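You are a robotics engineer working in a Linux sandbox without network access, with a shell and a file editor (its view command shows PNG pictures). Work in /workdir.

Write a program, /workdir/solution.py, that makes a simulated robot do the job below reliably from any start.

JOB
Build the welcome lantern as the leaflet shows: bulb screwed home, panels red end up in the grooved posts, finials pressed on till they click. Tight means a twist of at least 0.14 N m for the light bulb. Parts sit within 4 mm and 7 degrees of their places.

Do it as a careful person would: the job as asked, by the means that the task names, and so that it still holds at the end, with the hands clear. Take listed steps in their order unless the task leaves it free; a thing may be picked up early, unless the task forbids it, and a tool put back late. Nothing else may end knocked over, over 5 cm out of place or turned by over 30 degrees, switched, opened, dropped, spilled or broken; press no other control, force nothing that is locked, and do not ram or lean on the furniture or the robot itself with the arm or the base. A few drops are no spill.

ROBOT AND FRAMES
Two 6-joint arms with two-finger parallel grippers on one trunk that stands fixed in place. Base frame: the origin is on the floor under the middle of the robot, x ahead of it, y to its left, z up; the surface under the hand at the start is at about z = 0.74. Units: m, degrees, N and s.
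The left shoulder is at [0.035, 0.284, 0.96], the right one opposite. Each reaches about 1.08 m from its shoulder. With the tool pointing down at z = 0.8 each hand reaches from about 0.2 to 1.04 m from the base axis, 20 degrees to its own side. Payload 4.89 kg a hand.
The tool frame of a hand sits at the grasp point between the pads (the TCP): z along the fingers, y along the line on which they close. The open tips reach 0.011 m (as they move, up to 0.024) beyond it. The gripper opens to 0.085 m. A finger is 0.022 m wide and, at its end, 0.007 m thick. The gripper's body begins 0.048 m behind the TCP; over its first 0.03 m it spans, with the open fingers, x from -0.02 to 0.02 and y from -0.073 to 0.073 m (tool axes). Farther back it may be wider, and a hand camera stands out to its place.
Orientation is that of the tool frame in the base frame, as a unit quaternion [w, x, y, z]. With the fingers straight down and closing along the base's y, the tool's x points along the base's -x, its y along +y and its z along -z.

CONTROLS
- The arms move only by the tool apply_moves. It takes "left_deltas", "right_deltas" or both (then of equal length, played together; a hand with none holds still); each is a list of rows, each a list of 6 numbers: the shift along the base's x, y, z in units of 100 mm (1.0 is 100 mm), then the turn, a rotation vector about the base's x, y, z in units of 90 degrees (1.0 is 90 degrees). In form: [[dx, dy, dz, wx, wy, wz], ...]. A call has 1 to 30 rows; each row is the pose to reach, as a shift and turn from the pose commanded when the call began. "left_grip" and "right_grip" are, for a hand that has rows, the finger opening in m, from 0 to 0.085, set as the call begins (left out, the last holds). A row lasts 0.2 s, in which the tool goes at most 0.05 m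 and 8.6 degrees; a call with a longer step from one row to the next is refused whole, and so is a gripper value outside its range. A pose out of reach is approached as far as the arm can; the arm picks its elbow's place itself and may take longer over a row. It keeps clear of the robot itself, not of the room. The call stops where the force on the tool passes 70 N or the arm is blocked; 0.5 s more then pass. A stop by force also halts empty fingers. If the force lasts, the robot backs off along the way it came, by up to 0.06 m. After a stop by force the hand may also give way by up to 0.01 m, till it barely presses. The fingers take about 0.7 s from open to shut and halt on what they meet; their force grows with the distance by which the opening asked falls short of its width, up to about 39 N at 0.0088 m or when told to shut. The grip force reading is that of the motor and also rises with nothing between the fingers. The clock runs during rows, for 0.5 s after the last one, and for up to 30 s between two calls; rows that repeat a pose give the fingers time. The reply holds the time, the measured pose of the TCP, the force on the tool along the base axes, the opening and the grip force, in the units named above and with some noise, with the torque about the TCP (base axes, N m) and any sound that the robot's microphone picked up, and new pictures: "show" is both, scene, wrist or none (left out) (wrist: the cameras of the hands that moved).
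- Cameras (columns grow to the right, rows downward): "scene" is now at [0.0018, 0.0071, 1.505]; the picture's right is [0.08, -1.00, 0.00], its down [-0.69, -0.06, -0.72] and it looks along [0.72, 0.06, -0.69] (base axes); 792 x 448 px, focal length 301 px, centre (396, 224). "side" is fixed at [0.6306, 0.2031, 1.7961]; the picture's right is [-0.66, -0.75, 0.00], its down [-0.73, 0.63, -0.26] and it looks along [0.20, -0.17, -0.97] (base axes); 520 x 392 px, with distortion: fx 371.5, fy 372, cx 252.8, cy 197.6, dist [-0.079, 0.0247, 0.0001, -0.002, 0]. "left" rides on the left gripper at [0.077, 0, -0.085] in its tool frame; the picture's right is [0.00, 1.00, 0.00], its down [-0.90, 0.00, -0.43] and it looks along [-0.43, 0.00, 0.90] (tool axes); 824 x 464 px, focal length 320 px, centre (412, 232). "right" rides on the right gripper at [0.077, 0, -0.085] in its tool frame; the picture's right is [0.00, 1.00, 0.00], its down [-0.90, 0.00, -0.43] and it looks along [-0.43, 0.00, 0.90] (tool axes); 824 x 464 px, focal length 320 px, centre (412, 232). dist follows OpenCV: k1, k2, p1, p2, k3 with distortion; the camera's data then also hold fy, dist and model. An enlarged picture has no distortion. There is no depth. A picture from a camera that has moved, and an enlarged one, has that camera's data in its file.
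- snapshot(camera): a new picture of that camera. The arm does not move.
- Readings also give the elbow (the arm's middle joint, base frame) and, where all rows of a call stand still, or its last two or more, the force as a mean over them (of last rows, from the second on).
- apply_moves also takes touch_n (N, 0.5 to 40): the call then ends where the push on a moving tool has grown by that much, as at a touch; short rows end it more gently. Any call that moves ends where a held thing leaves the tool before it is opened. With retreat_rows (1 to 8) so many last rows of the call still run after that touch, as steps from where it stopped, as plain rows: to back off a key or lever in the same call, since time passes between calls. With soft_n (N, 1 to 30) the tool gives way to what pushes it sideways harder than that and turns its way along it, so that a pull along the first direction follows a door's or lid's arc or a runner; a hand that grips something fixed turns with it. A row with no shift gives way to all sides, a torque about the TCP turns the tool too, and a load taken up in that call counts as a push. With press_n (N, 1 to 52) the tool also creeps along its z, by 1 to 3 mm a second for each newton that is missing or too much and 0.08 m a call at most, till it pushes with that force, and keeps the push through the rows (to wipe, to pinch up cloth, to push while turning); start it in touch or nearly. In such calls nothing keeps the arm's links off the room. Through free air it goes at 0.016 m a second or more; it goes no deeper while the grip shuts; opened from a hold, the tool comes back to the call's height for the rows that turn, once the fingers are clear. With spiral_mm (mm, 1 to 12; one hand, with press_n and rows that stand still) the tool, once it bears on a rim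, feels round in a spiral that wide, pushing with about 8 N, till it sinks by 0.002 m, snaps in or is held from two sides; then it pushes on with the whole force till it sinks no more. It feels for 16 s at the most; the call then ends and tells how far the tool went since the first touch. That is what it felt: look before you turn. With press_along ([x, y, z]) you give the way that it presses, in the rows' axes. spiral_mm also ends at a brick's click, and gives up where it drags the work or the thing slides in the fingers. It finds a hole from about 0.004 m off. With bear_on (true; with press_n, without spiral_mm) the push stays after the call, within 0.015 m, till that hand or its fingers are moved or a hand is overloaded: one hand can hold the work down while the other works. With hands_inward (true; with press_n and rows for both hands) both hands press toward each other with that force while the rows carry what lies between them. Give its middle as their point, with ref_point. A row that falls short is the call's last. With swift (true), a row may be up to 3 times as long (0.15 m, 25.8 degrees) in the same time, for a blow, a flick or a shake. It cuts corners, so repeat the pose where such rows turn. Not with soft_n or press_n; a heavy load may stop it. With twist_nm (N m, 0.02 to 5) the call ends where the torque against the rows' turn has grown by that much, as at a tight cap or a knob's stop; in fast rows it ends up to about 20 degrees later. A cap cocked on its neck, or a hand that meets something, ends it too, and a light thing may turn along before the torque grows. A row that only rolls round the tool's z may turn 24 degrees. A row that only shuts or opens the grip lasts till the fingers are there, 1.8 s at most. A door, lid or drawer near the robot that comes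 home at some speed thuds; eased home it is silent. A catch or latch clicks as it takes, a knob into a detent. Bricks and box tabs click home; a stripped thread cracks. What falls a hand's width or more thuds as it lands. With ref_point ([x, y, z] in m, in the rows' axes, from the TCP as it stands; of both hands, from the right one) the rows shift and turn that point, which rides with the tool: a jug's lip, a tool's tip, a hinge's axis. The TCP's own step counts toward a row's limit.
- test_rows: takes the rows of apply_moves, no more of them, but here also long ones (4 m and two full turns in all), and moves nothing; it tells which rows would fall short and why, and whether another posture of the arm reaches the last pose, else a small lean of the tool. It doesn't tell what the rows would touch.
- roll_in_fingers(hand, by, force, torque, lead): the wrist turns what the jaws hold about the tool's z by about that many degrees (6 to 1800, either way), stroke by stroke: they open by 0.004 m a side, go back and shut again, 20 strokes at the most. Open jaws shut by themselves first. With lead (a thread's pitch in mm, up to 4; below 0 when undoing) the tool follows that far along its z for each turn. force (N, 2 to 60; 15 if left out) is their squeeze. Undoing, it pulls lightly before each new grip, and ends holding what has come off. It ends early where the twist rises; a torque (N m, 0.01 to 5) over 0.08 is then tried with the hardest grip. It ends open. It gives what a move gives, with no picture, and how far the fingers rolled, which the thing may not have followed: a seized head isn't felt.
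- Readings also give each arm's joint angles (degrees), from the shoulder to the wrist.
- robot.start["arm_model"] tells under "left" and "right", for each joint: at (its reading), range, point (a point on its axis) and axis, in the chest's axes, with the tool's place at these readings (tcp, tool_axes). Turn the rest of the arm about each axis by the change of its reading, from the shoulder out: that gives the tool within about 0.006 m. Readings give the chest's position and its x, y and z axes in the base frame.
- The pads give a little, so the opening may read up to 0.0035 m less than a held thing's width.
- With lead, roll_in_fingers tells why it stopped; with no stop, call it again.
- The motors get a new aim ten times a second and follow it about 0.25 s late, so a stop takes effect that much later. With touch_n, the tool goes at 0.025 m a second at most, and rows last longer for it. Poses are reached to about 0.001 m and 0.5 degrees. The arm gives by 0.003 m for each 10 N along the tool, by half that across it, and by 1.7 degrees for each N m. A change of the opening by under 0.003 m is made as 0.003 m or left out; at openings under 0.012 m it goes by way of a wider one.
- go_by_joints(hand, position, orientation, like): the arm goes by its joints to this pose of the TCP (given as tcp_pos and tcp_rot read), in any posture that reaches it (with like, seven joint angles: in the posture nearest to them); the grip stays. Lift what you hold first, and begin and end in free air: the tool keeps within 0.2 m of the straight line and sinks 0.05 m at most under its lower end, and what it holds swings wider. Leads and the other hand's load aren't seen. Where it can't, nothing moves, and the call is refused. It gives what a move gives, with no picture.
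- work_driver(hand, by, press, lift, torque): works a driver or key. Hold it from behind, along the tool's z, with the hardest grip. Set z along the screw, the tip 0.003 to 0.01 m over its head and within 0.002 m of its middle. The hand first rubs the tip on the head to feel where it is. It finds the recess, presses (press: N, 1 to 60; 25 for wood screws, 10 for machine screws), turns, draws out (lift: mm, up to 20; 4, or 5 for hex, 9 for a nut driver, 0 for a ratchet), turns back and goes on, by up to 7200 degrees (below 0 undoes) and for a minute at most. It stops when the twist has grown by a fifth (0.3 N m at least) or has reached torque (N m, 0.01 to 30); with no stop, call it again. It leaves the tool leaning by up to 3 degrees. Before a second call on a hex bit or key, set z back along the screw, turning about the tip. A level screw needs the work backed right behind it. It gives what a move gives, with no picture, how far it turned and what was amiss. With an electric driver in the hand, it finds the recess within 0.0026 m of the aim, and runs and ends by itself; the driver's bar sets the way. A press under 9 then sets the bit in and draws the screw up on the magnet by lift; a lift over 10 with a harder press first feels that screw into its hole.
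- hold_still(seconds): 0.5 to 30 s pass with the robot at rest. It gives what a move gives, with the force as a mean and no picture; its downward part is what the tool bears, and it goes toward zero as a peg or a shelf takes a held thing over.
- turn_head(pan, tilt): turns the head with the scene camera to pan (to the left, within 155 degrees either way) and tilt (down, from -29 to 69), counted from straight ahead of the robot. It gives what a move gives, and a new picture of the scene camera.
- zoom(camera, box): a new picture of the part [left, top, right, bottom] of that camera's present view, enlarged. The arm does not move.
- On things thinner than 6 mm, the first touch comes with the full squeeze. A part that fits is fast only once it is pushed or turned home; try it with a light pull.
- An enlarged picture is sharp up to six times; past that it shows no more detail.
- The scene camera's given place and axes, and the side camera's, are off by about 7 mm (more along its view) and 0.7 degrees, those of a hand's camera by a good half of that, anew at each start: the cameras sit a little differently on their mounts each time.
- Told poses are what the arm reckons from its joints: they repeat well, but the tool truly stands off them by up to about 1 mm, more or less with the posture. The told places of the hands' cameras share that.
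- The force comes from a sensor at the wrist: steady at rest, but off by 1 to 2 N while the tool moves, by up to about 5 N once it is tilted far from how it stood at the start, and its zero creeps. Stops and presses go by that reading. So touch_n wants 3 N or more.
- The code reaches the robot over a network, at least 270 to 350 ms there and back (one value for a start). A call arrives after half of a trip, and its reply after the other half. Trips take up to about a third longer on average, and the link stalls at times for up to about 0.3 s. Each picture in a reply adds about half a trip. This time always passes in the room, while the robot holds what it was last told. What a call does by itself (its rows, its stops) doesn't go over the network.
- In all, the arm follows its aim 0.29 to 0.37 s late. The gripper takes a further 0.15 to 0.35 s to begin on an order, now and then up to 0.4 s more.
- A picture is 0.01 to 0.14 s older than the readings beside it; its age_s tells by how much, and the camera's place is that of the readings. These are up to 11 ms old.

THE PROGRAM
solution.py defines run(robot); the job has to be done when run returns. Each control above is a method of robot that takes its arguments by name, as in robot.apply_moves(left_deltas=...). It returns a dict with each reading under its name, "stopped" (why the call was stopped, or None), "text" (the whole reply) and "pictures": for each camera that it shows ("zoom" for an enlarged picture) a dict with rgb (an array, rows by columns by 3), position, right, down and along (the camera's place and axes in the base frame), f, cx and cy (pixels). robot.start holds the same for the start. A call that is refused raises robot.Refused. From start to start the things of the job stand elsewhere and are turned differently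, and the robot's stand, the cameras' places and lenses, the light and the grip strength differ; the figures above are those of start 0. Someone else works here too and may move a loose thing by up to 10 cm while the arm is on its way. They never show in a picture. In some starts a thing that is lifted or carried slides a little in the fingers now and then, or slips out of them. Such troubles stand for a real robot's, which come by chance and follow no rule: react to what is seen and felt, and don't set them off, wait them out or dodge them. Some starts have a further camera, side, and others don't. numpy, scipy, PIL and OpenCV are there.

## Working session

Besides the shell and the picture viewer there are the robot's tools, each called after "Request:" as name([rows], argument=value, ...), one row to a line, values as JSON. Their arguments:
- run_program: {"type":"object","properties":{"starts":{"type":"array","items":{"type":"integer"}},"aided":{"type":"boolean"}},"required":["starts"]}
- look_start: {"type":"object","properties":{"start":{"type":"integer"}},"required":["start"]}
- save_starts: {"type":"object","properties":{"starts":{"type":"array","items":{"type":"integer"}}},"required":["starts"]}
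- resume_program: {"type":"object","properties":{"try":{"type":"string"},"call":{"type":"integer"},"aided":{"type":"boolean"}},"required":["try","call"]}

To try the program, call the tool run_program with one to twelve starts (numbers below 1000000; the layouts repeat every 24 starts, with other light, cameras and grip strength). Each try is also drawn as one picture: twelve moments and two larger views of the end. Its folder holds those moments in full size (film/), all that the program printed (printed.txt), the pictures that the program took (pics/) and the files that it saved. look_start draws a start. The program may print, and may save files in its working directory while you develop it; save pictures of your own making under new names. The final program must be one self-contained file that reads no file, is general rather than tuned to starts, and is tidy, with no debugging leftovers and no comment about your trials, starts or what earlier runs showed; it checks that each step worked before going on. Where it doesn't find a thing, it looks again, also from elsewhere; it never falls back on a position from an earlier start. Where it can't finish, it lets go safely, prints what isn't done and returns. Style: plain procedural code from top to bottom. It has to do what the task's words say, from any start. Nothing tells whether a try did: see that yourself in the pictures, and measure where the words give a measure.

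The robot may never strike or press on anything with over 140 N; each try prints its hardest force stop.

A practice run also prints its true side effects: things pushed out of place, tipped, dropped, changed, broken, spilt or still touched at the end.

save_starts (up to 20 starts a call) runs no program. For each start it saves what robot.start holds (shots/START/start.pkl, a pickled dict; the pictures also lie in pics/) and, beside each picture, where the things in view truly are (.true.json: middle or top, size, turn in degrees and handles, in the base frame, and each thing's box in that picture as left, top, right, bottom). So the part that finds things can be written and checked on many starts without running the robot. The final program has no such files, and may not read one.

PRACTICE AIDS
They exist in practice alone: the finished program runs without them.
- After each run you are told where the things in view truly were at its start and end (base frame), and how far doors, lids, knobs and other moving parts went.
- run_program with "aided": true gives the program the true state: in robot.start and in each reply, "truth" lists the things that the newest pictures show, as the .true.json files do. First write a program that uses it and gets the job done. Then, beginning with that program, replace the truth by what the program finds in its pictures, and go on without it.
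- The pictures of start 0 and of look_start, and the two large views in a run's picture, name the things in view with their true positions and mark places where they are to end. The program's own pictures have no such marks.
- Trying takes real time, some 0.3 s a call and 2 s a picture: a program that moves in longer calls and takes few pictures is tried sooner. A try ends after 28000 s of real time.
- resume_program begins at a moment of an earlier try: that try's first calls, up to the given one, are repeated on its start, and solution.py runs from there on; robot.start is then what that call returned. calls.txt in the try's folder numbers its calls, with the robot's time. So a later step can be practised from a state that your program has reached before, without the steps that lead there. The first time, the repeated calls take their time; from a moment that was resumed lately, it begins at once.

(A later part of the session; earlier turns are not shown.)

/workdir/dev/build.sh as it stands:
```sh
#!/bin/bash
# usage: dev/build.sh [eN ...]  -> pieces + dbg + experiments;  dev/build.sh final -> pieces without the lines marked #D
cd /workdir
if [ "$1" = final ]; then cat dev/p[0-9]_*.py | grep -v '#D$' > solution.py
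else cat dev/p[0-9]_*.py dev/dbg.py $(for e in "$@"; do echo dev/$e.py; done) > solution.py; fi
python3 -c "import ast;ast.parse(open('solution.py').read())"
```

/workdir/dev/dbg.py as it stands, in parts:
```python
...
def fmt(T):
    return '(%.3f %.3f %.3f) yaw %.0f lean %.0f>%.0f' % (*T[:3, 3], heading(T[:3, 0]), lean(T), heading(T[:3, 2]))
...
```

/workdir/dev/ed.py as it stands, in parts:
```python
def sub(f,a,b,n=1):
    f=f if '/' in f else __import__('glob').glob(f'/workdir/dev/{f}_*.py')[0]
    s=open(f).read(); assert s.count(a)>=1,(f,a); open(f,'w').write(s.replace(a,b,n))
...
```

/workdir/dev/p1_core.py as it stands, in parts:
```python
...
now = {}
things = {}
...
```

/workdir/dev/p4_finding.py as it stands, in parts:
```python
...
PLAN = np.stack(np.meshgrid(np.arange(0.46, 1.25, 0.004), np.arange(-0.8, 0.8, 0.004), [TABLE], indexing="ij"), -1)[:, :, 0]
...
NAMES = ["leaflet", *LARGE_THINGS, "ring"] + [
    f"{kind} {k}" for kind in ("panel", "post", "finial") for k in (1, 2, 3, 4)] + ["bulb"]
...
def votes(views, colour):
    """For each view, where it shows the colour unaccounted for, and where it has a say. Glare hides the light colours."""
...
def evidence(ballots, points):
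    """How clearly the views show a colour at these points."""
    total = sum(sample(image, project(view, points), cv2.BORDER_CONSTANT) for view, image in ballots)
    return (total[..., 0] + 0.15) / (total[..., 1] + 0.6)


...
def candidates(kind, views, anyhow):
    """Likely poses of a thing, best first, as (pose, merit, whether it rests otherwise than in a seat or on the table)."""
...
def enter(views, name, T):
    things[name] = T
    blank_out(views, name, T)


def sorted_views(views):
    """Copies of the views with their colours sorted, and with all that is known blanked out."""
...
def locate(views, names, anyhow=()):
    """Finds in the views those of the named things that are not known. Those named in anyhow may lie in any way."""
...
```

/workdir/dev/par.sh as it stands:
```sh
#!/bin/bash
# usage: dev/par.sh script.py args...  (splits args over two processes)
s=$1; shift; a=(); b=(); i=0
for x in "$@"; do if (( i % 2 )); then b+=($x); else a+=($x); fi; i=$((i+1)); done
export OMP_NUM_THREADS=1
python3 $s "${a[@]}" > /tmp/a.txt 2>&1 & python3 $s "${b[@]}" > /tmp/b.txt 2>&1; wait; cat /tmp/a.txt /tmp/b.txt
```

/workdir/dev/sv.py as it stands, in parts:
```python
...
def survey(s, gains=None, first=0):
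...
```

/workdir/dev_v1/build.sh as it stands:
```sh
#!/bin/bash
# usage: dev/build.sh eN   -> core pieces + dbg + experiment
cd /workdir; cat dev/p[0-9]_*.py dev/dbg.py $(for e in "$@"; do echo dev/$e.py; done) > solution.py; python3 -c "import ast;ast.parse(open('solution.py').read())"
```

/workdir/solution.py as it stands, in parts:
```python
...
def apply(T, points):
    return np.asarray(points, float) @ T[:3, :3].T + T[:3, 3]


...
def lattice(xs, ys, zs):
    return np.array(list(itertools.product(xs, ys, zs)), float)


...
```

```bash
cd /workdir && dev/par.sh dev/t50.py 196n 69n 172n 1062n 1004n 1141n 173n $(for s in $(seq 180 195) $(seq 197 203); do echo ${s}n; done) 181lr 185lr 197lr 202lr 2>&1 | sort | sed "s/'//g; s/leaflet: //; s/bulb: //" | cut -c1-80 | paste - - - ; dev/build.sh final; python3 dev/lint.py; wc -l solution.py; diff /tmp/solution_043.py solution.py
```

```text
1004 n {1.42, 0.64}  21s	1062 n {1.03, 0.72}  21s	1141 n {1.15, 0.63}  21s
172 n {1.31, 0.66}  21s	173 n {1.33, 0.72}  21s	180 n {1.35, 0.75}  21s
181 l {0.96, 0.48} [finial 4  -13 -169    3] 21s	181 n {1.09, 0.54}  20s	181 r {1.02, 0.50}  21s
182 n {1.36, 0.67}  21s	183 n {1.22, 0.74}  22s	184 n {1.18, 0.66}  22s
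185 l {1.04, 0.46}  21s	185 n {1.14, 0.52}  22s	185 r {1.04, 0.46}  20s
186 n {1.43, 0.73}  22s	187 n {1.31, 0.80}  22s	188 n {1.32, 0.61}  21s
189 n {1.37, 0.65}  21s	190 n {1.15, 0.68}  20s	191 n {1.42, 0.71}  21s
192 n {1.41, 0.76}  21s	193 n {1.42, 0.76}  21s	194 n {1.34, 0.68}  20s
195 n {1.38, 0.69}  20s	196 n {1.21, 0.59}  21s	197 l {1.26, 0.60}  21s
197 n {1.37, 0.63}  20s	197 r {1.34, 0.64}  21s	198 n {1.33, 0.54}  20s
199 n {1.38, 0.70}  20s	200 n {1.42, 0.59}  20s	201 n {1.27, 0.57}  20s
202 l {1.28, 0.56}  20s	202 n {1.34, 0.62}  20s	202 r {1.23, 0.61}  20s
203 n {1.17, 0.70}  20s	69 n {1.06, 0.63}  21s	
unused top ['run']
Counter({'table': 5, 'clicked': 5, 'table top': 5, 'base was': 3, 'robot': 2, 'held width': 2, 'turn': 2, 'taken from': 2, 'text': 1})
long [(1113, 131)]
nodoc []
2263 solution.py
338,339c338,340
<         if hand in held and ("left the tool" in (stopped or "") or opening(hand) < now["held width"] / 2):
<             note_slip(hand)
---
>         for holder in list(held):
>             if "left the tool" in (stopped or "") or opening(holder) < now["held width"] / 2:
>                 note_slip(holder)
577c578
<     rgb = np.asarray(picture["rgb"], np.float32)
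---
>     rgb = np.asarray(picture["rgb"], np.uint8)
580c581
<                 rgb=rgb, tone=np.sqrt(cv2.GaussianBlur(rgb, (0, 0), 0.8)))
---
>                 rgb=rgb, tone=np.sqrt(cv2.GaussianBlur(rgb.astype(np.float32), (0, 0), 0.8)))
1110c1111,1113
<                 ("paper", -0.5, lattice([0], [-222, 222], [10, 60, 120]))],
---
>                 ("paper", -0.5, lattice([0], [-222, 222], [10, 60, 120])),
>                 ("dark", 1, np.vstack([lattice([0], [-124, -82, 82, 124], [28, 56]), lattice([0], [145, 165], [132, 205])])),
>                 ("dark", -1, np.vstack([lattice([0], [-150, -56, 0, 56, 150], [20, 60]), lattice([0], [-103, 103], [100, 150])]))],
1153a1157,1168
> def against_table(view):
>     """Log ratios of the picture's red, green and blue to the table's. Where the table burns out, glare takes its tint."""
>     logs = np.log((view["tone"] ** 2 + 8) / 263)
>     pixels = project(view, PLAN[38:135:2, 60:340:2])
>     bare = sample(logs, pixels)[sample(view["free"], pixels, cv2.BORDER_CONSTANT) > 0.99]
>     lit, sound = np.percentile(bare[:, 1], 35), bare[bare.max(1) < -0.03]
>     tint = np.median(sound[sound[:, 1] >= min(lit, np.percentile(sound[:, 1], 85))], 0)
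>     table = tint - tint[1] + np.median(bare[bare[:, 1] >= lit, 1])
>     ratios = logs - table
>     return ratios + rise(logs, -0.04, -0.015) * rise(table, -0.09, -0.06) * (ratios.max(2, keepdims=True) - ratios)
> 
> 
1158,1161c1173,1174
<     logs = np.log(view["tone"] ** 2 + 8)
<     pixels = project(view, PLAN[38:135:2, 60:340:2])
<     bare = sample(logs, pixels)[sample(view["free"], pixels, cv2.BORDER_CONSTANT) > 0.99]
<     r, g, b = (logs - np.median(bare[bare[:, 1] >= np.percentile(bare[:, 1], 35)], 0)).transpose(2, 0, 1)
---
>     view["glare"] = rise(view["tone"][..., 1:].max(2) ** 2, 242, 250).astype(np.float16)
>     r, g, b = against_table(view).transpose(2, 0, 1)
1175c1188
<         "red": red, "blue": blue, "silk": np.maximum(np.maximum(red, blue), rise(-g, 1.3, 1.8)),
---
>         "dark": rise(-g, 0.4, 0.7), "red": red, "blue": blue, "silk": np.maximum(np.maximum(red, blue), rise(-g, 1.3, 1.8)),
1177c1190
<     view["colours"] = {colour: image * view["free"] for colour, image in view["colours"].items()}
---
>     view["colours"] = {colour: (image * view["free"]).astype(np.float16) for colour, image in view["colours"].items()}
1210c1223
<     """For each view, where it shows the colour unaccounted for, and where it has a say at all."""
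---
>     """For each view, where it shows the colour unaccounted for, and where it has a say. Glare hides the light colours."""
1213c1226
<         image = view["colours"][colour]
---
>         image = view["colours"][colour].astype(np.float32)
1215c1228,1229
<         ballots.append((view, np.dstack([image * view["free"] + before, view["free"] + before])))
---
>         dazzled = view["glare"] * (1 - image) * (colour in ("paper", "white", "brass"))
>         ballots.append((view, np.dstack([image * view["free"] + before, (1 - dazzled) * view["free"] + before])))
1227c1241
<     ballots = {colour: votes(views, colour) for colour, _, _ in MARKS[kind]}
---
>     ballots = {colour: votes(views, colour) for colour in {mark[0] for mark in MARKS[kind]}}
1323c1337
<         return colours(poses) - unsteadiness(kind, poses)
---
>         return colours(poses) - np.concatenate([unsteadiness(kind, poses[k:k + 90]) for k in range(0, len(poses), 90)])
1331a1346,1348
>     if kind == "leaflet":
>         anywhere = [shift(*spot) @ RESTING[kind][0] for spot in PLAN[::4, ::6][now["table top"][::4, ::6] > 0]]
>         found.append((*improve(kind, colours, np.array(anywhere), level), False))
1374c1391
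<     now["table top"] = cv2.fillConvexPoly(np.zeros(top.shape, np.float32), hull, 1)
---
>     now["table top"] = cv2.erode(cv2.fillConvexPoly(np.zeros(top.shape, np.float32), hull, 1), np.ones((1, 13)))
```

```bash
cd /workdir && cat > /tmp/t.py <<'E'
exec(open('/workdir/dev/sv.py').read())
ims=[]
for s in (181,195):
    vs=survey(s,{'left':(268,272,268)}); things.clear(); L=[]; log=lambda *a: L.append(a)
    locate(vs,[n for n in NAMES if 'fini' not in n and n!='bulb'])
    now['x']=things.pop('leaflet'); top=now['table top'].copy(); w=sorted_views(vs); now['table top']=top; enter(w,'leaflet',now['x'])
    print(s,[(fmt(T)[:14],round(m,2)) for T,m,_ in candidates('finial',w,False)])
    ims.append(np.dstack([evidence(votes(w,'table'),PLAN),now['table top']*.5,evidence(votes(w,'brass'),PLAN+.01*Z)])[::-1,::-1]*255)
cv2.imwrite('/tmp/m.png',cv2.resize(np.hstack(ims).astype(np.uint8),None,fx=2,fy=2))
E
python3 /tmp/t.py
```

```text
181 [('(0.653 0.157 0', np.float64(0.58)), ('(0.749 -0.208 ', np.float64(0.56)), ('(0.734 -0.206 ', np.float64(0.56)), ('(0.666 0.149 0', np.float64(0.55)), ('(0.999 -0.004 ', np.float64(0.54)), ('(1.002 -0.012 ', np.float64(0.45)), ('(0.961 0.281 0', np.float64(0.42)), ('(0.959 0.294 0', np.float64(0.33)), ('(0.889 0.007 0', np.float64(0.22)), ('(0.868 0.036 0', np.float64(-0.13))]
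195 [('(0.877 -0.114 ', np.float64(0.78)), ('(0.682 -0.408 ', np.float64(0.75)), ('(0.672 -0.399 ', np.float64(0.74)), ('(1.001 -0.129 ', np.float64(0.72)), ('(0.869 -0.120 ', np.float64(0.72)), ('(1.011 -0.124 ', np.float64(0.72)), ('(0.923 0.153 0', np.float64(0.46)), ('(0.922 0.168 0', np.float64(0.45)), ('(0.918 0.269 0', np.float64(0.44)), ('(0.873 0.271 0', np.float64(-0.08))]
```

View /tmp/m.png

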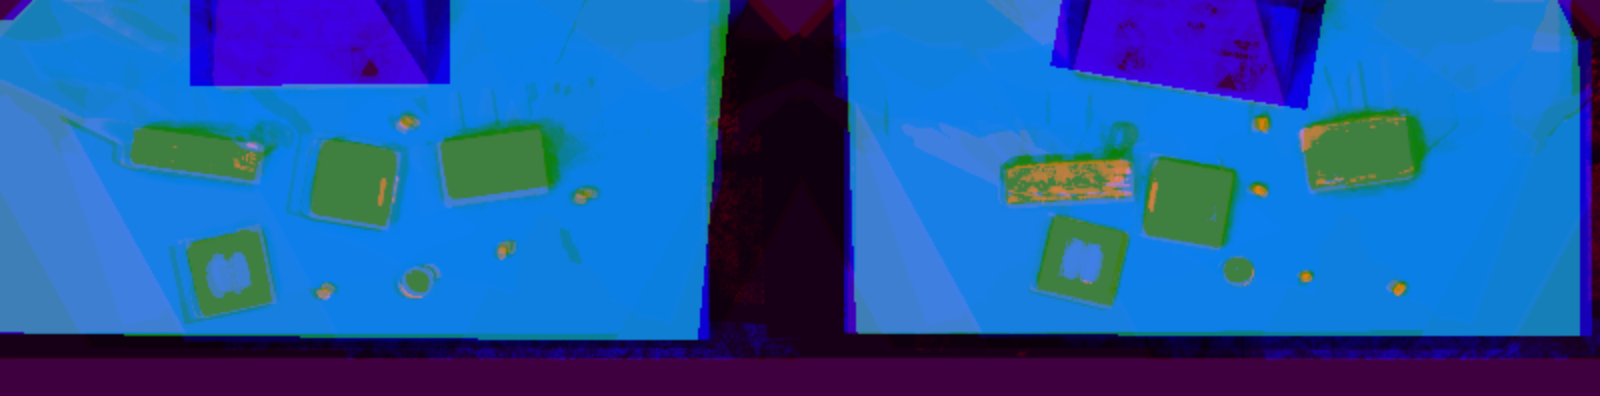

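```bash
cd /workdir && ls && ls dev && python3 dev/lint.py; sed -n 1100,1125p solution.py; grep -n "def candidates" -A45 solution.py
```

```text
dev
dev_v1
pics
runs
shots
solution.py
start0
tools.py
build.sh
cams.py
dbg.py
e1.py
e10.py
e11.py
e12.py
e13.py
e14.py
e15.py
e16.py
e17.py
e18.py
e19.py
e2.py
e20.py
e21.py
e3.py
e4.py
e5.py
e6.py
e7.py
e8.py
e9.py
ecommon.py
ed.py
ends.py
fit0.py
k0l.npy
k0r.npy
layouts.pkl
lib0.py
lint.py
lost.py
m1.py
m2.py
m3.py
m4.py
m5.py
mklay.py
mo.py
off.py
p1_core.py
p2_vision.py
p3_looking.py
p4_finding.py
p5_handling.py
p6_fallen.py
p7_job.py
par.sh
sim.py
sv.py
sz.py
t1.py
t10.py
t11.py
t12.py
t13.py
t14.py
t15.py
t16.py
t17.py
t18.py
t19.py
t2.py
t20.py
t21.py
t22.py
t23.py
t24.py
t25.py
t26.py
t27.py
t28.py
t29.py
t3.py
t30.py
t31.py
t32.py
t33.py
t34.py
t4.py
t5.py
t50.py
t51.py
t6.py
t7.py
t8.py
t9.py
unused top ['run']
Counter({'table': 5, 'clicked': 5, 'table top': 5, 'base was': 3, 'robot': 2, 'held width': 2, 'turn': 2, 'taken from': 2, 'text': 1})
long [(1113, 131)]
nodoc []
    return np.vstack([np.linspace(p, q, n, endpoint=False) for p, q in zip(corners, np.roll(corners, -1, 0))])


def ball(radius, z=0.0):
    return np.vstack([circle(radius * np.cos(a), z + radius * np.sin(a), n=n) for a, n in ((-0.8, 5), (0, 8), (0.8, 5))])


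# What marks each kind: colours that are (weight above zero) or are not to be seen at points of its own frame, in mm.
MARKS = {
    "leaflet": [("paper", 1, lattice([0], np.linspace(-200, 200, 11), [10, 60, 120])),
                ("paper", -0.5, lattice([0], np.linspace(-200, 200, 11), [-10])),
                ("paper", -0.5, lattice([0], [-222, 222], [10, 60, 120])),
                ("dark", 1, np.vstack([lattice([0], [-124, -82, 82, 124], [28, 56]), lattice([0], [145, 165], [132, 205])])),
                ("dark", -1, np.vstack([lattice([0], [-150, -56, 0, 56, 150], [20, 60]), lattice([0], [-103, 103], [100, 150])]))],
    "base": [("wood", 0.5, border(68, 68, -2)), ("wood", 0.5, border(32, 32, -2, 3)), ("wood", -0.5, border(88, 88, -8))],
    "frame": [("wood", 0.5, border(69, 69, -2)), ("wood", 0.5, border(48, 48, -2)),
              ("wood", -0.3, border(85, 85, -4)), ("wood", -0.3, border(28, 28, -4, 3))],
    "spacer": [("pine", 1, lattice(np.linspace(-30, 30, 7), [-3, 3], [5]))],
    "post rack": [("pine", 0.7, border(28, 118, 20, 8)), ("wood", 0.4, lattice([0], np.arange(-100, 101, 10), [70, 130])),
                  ("pine", -0.5, border(46, 136, 12, 8))],
    "panel rack": [("silk", 0.6, lattice([-35, 0, 35], [-75, -25, 25, 75], [115, 50])), ("pine", 0.6, border(54, 94, 22, 8)),
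                   ("pine", -0.5, border(71, 111, 10, 8))],
    "post": [("wood", 0.8, lattice([-6, 6], [-6, 6], np.linspace(-124, -6, 8))),
             ("pine", 0.3, np.vstack([lattice([-4, 4], [-4, 4], [-139]), lattice([0], [0], [7, 12])])),
             ("wood", -0.3, lattice([-18, 18], [-18, 18], np.linspace(-120, -10, 5)))],
    "panel": [("red", 0.5, lattice([-38, -15, 15, 38], [0], [-12, -32, -44])),
1332:def candidates(kind, views, anyhow):
1333-    """Likely poses of a thing, best first, as (pose, merit, whether it rests otherwise than in a seat or on the table)."""
1334-    colours = likeness(kind, views)
1335-
1336-    def merit(poses):
1337-        return colours(poses) - np.concatenate([unsteadiness(kind, poses[k:k + 90]) for k in range(0, len(poses), 90)])
1338-
1339-    level = np.array([np.median(BULK[kind][0][1]) / 4 + 0.003] * 2 + [0, 0, 0, 8])
1340-    found = [(T, colours(T[None])[0] + 0.05, False) for T in seats(kind) if vacant(kind, T)]
1341-    colour, _, marks = MARKS[kind][0]
1342-    for rank, rest in enumerate(RESTING[kind][:1] if kind == "frame" and not anyhow else RESTING[kind]):
1343-        for spot in hot_spots(kind, colour, views, [apply(rest, marks[0] / 1000)[2]], 5):
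1344-            T, value = improve(kind, merit, np.array([shift(*spot[:2], TABLE) @ S @ rest for S in SPINS]), level)
1345-            found.append((T, value - 0.03 * rank, False))
1346-    if kind == "leaflet":
1347-        anywhere = [shift(*spot) @ RESTING[kind][0] for spot in PLAN[::4, ::6][now["table top"][::4, ::6] > 0]]
1348-        found.append((*improve(kind, colours, np.array(anywhere), level), False))
1349-    if anyhow:
1350-        found += stray_poses(kind, views, merit)
1351-    if anyhow and kind == "panel":
1352-        found += [(T, colours(T[None])[0] + 0.2, True) for view in views for T in silk_poses(view) if vacant(kind, T)]
1353-    return sorted(found, key=lambda f: -f[1])
1354-
1355-
1356-def find(name, views, anyhow):
1357-    """The likeliest pose of a thing, or None. For large things and lost ones the edges have a say beside the colours."""
1358-    kind = kind_of(name)
1359-    found = [f for f in candidates(kind, views, anyhow) if f[1] > (0.27 if anyhow else 0.35)]
1360-    if not found or not anyhow and kind not in LARGE_THINGS:
1361-        return found[0][0] if found else None
1362-    sights, tested, best = [dict(view, around=scenery()) for view in views], [], (-1, None)
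1363-    for T, merit, askew in found:
1364-        if any(apart(T, U)[0] < 0.006 and lean(inv(T) @ U) < 7 for U in tested):
1365-            continue
1366-        tested.append(T)
1367-        spread = (0.004, 0.004, 0.004 * askew, 4 * askew, 4 * askew, 4)
1368-        T, share = best_fit(name, lookalikes(name, T, askew), sights, UPRIGHT, spread, (X, Y), 0.008, 10)
1369-        doubts = sum(np.linalg.norm(middle(name, T) - middle(other, U)) < 0.006
1370-                     for other, U in doubted if kind_of(other) == kind)
1371-        best = max(best, (merit + share - 0.1 * doubts, T), key=lambda b: b[0])
1372-        if len(tested) == (6 if anyhow else 1):
1373-            break
1374-    return best[1]
1375-
1376-
1377-def find_table(views):
```

```bash
cd /workdir && cat dev/ed.py; cat dev/build.sh; cat dev/t50.py; python3 - <<'E'
exec(open('/workdir/dev/ed.py').read())
sub('p4','''                ("dark", -1, np.vstack([lattice([0], [-150, -56, 0, 56, 150], [20, 60]), lattice([0], [-103, 103], [100, 150])]))],''','''                ("dark", -1, np.vstack([lattice([0], [-150, -56, 0, 56, 150], [20, 60]),
                                        lattice([0], [-103, 103], [100, 150])]))],''')
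sub('p4','''[apply(rest, marks[0] / 1000)[2]], 5):''','''[apply(rest, marks[0] / 1000)[2]], 7 if kind == "finial" else 5):''')
E
dev/build.sh final; python3 dev/lint.py; wc -l solution.py
```

```text
def sub(f,a,b,n=1):
    f=f if '/' in f else __import__('glob').glob(f'/workdir/dev/{f}_*.py')[0]
    s=open(f).read(); assert s.count(a)>=1,(f,a); open(f,'w').write(s.replace(a,b,n))
def redef(f,name,text):
    """replace a top-level function (or append it after another one when name is 'after X')"""
    import re
    f=__import__('glob').glob(f'/workdir/dev/{f}_*.py')[0]; s=open(f).read()
    after=name.startswith('after '); name=name.split()[-1]
    m=re.search(r'^def '+name+r'\(.*?(?=\n\n\n|\Z)',s,re.S|re.M); assert m,name
    new=(m.group(0).rstrip('\n')+'\n\n\n' if after else '')+text.strip('\n')
    rest=s[m.end():]
    if not text.strip(): rest=rest[3:]
    open(f,'w').write(s[:m.start()]+new+(rest or '\n'))
#!/bin/bash
# usage: dev/build.sh [eN ...]  -> pieces + dbg + experiments;  dev/build.sh final -> pieces without the lines marked #D
cd /workdir
if [ "$1" = final ]; then cat dev/p[0-9]_*.py | grep -v '#D$' > solution.py
else cat dev/p[0-9]_*.py dev/dbg.py $(for e in "$@"; do echo dev/$e.py; done) > solution.py; fi
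python3 -c "import ast;ast.parse(open('solution.py').read())"
exec(open('/workdir/dev/sv.py').read())
TR=pickle.load(open('/tmp/truths.pkl','rb'))
G={'n':None,'l':{'left':(268,272,268)},'r':{'right':(275,270,258)},'b':{'left':(268,272,268),'right':(275,270,258)},'w':{'left':(280,262,236),'right':(262,255,240)}}
REF=pickle.load(open('/tmp/ref.pkl','rb')) if os.path.exists('/tmp/ref.pkl') else {}
log=lambda *a: L.append(' '.join(map(str,a)))
for arg in sys.argv[1:]:
    s,modes=re.match(r'(\d+)(\w+)',arg).groups(); s=int(s)
    for m in modes:
        t0=time.time(); L=[]; vs=survey(s,G[m]); things.clear(); bad=[]
        for v in vs: v['truth']=TR[s%24]
        try: locate(vs,NAMES)
        except Trouble as e: bad.append(str(e))
        else:
            for n in NAMES:
                if n not in things: bad.append(n+' missing'); continue
                e=re.search(r'err \[(.*?)\]',nearest_truth(n,things[n],vs[:1]))
                if e and np.linalg.norm(list(map(int,e.group(1).split())))>(32 if n=='bulb' else 16): bad.append(n+' '+e.group(1))
                if not e and s%24 in REF:
                    d=apart(things[n],REF[s%24][n])
                    if d[0]>0.02 or n=='leaflet' and d[1]>5: bad.append('%s off %.0f mm %.0f'%(n,d[0]*1000,d[1]))
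            if m=='n': pickle.dump(dict(things),open(f'/tmp/ref_{s}.pkl','wb'))
        mer={k:re.search(r'merit (\S+)',l).group(1) for l in L for k in ('leaflet','bulb') if 'found '+k in l}
        print(s,m,mer,bad or '','%.0fs'%(time.time()-t0),flush=True)
unused top ['run']
Counter({'table': 5, 'clicked': 5, 'table top': 5, 'base was': 3, 'robot': 2, 'held width': 2, 'turn': 2, 'taken from': 2, 'text': 1})
long []
nodoc []
2264 solution.py
```

```bash
cd /workdir && cat dev/par.sh; (time dev/par.sh dev/t50.py 181nl 195nl 196n 180nr) 2>&1 | tail -20
```

```text
#!/bin/bash
# usage: dev/par.sh script.py args...  (splits args over two processes)
s=$1; shift; a=(); b=(); i=0
for x in "$@"; do if (( i % 2 )); then b+=($x); else a+=($x); fi; i=$((i+1)); done
export OMP_NUM_THREADS=1
python3 $s "${a[@]}" > /tmp/a.txt 2>&1 & python3 $s "${b[@]}" > /tmp/b.txt 2>&1; wait; cat /tmp/a.txt /tmp/b.txt
181 n {'leaflet': '1.09', 'bulb': '0.54'}  23s
181 l {'leaflet': '0.96', 'bulb': '0.48'}  23s
196 n {'leaflet': '1.21', 'bulb': '0.59'}  22s
195 n {'leaflet': '1.38', 'bulb': '0.68'}  22s
195 l {'leaflet': '1.29', 'bulb': '0.67'}  22s
180 n {'leaflet': '1.35', 'bulb': '0.75'}  22s
180 r {'leaflet': '1.26', 'bulb': '0.70'}  21s

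real	1m28.056s
user	2m25.726s
sys	0m7.798s
```

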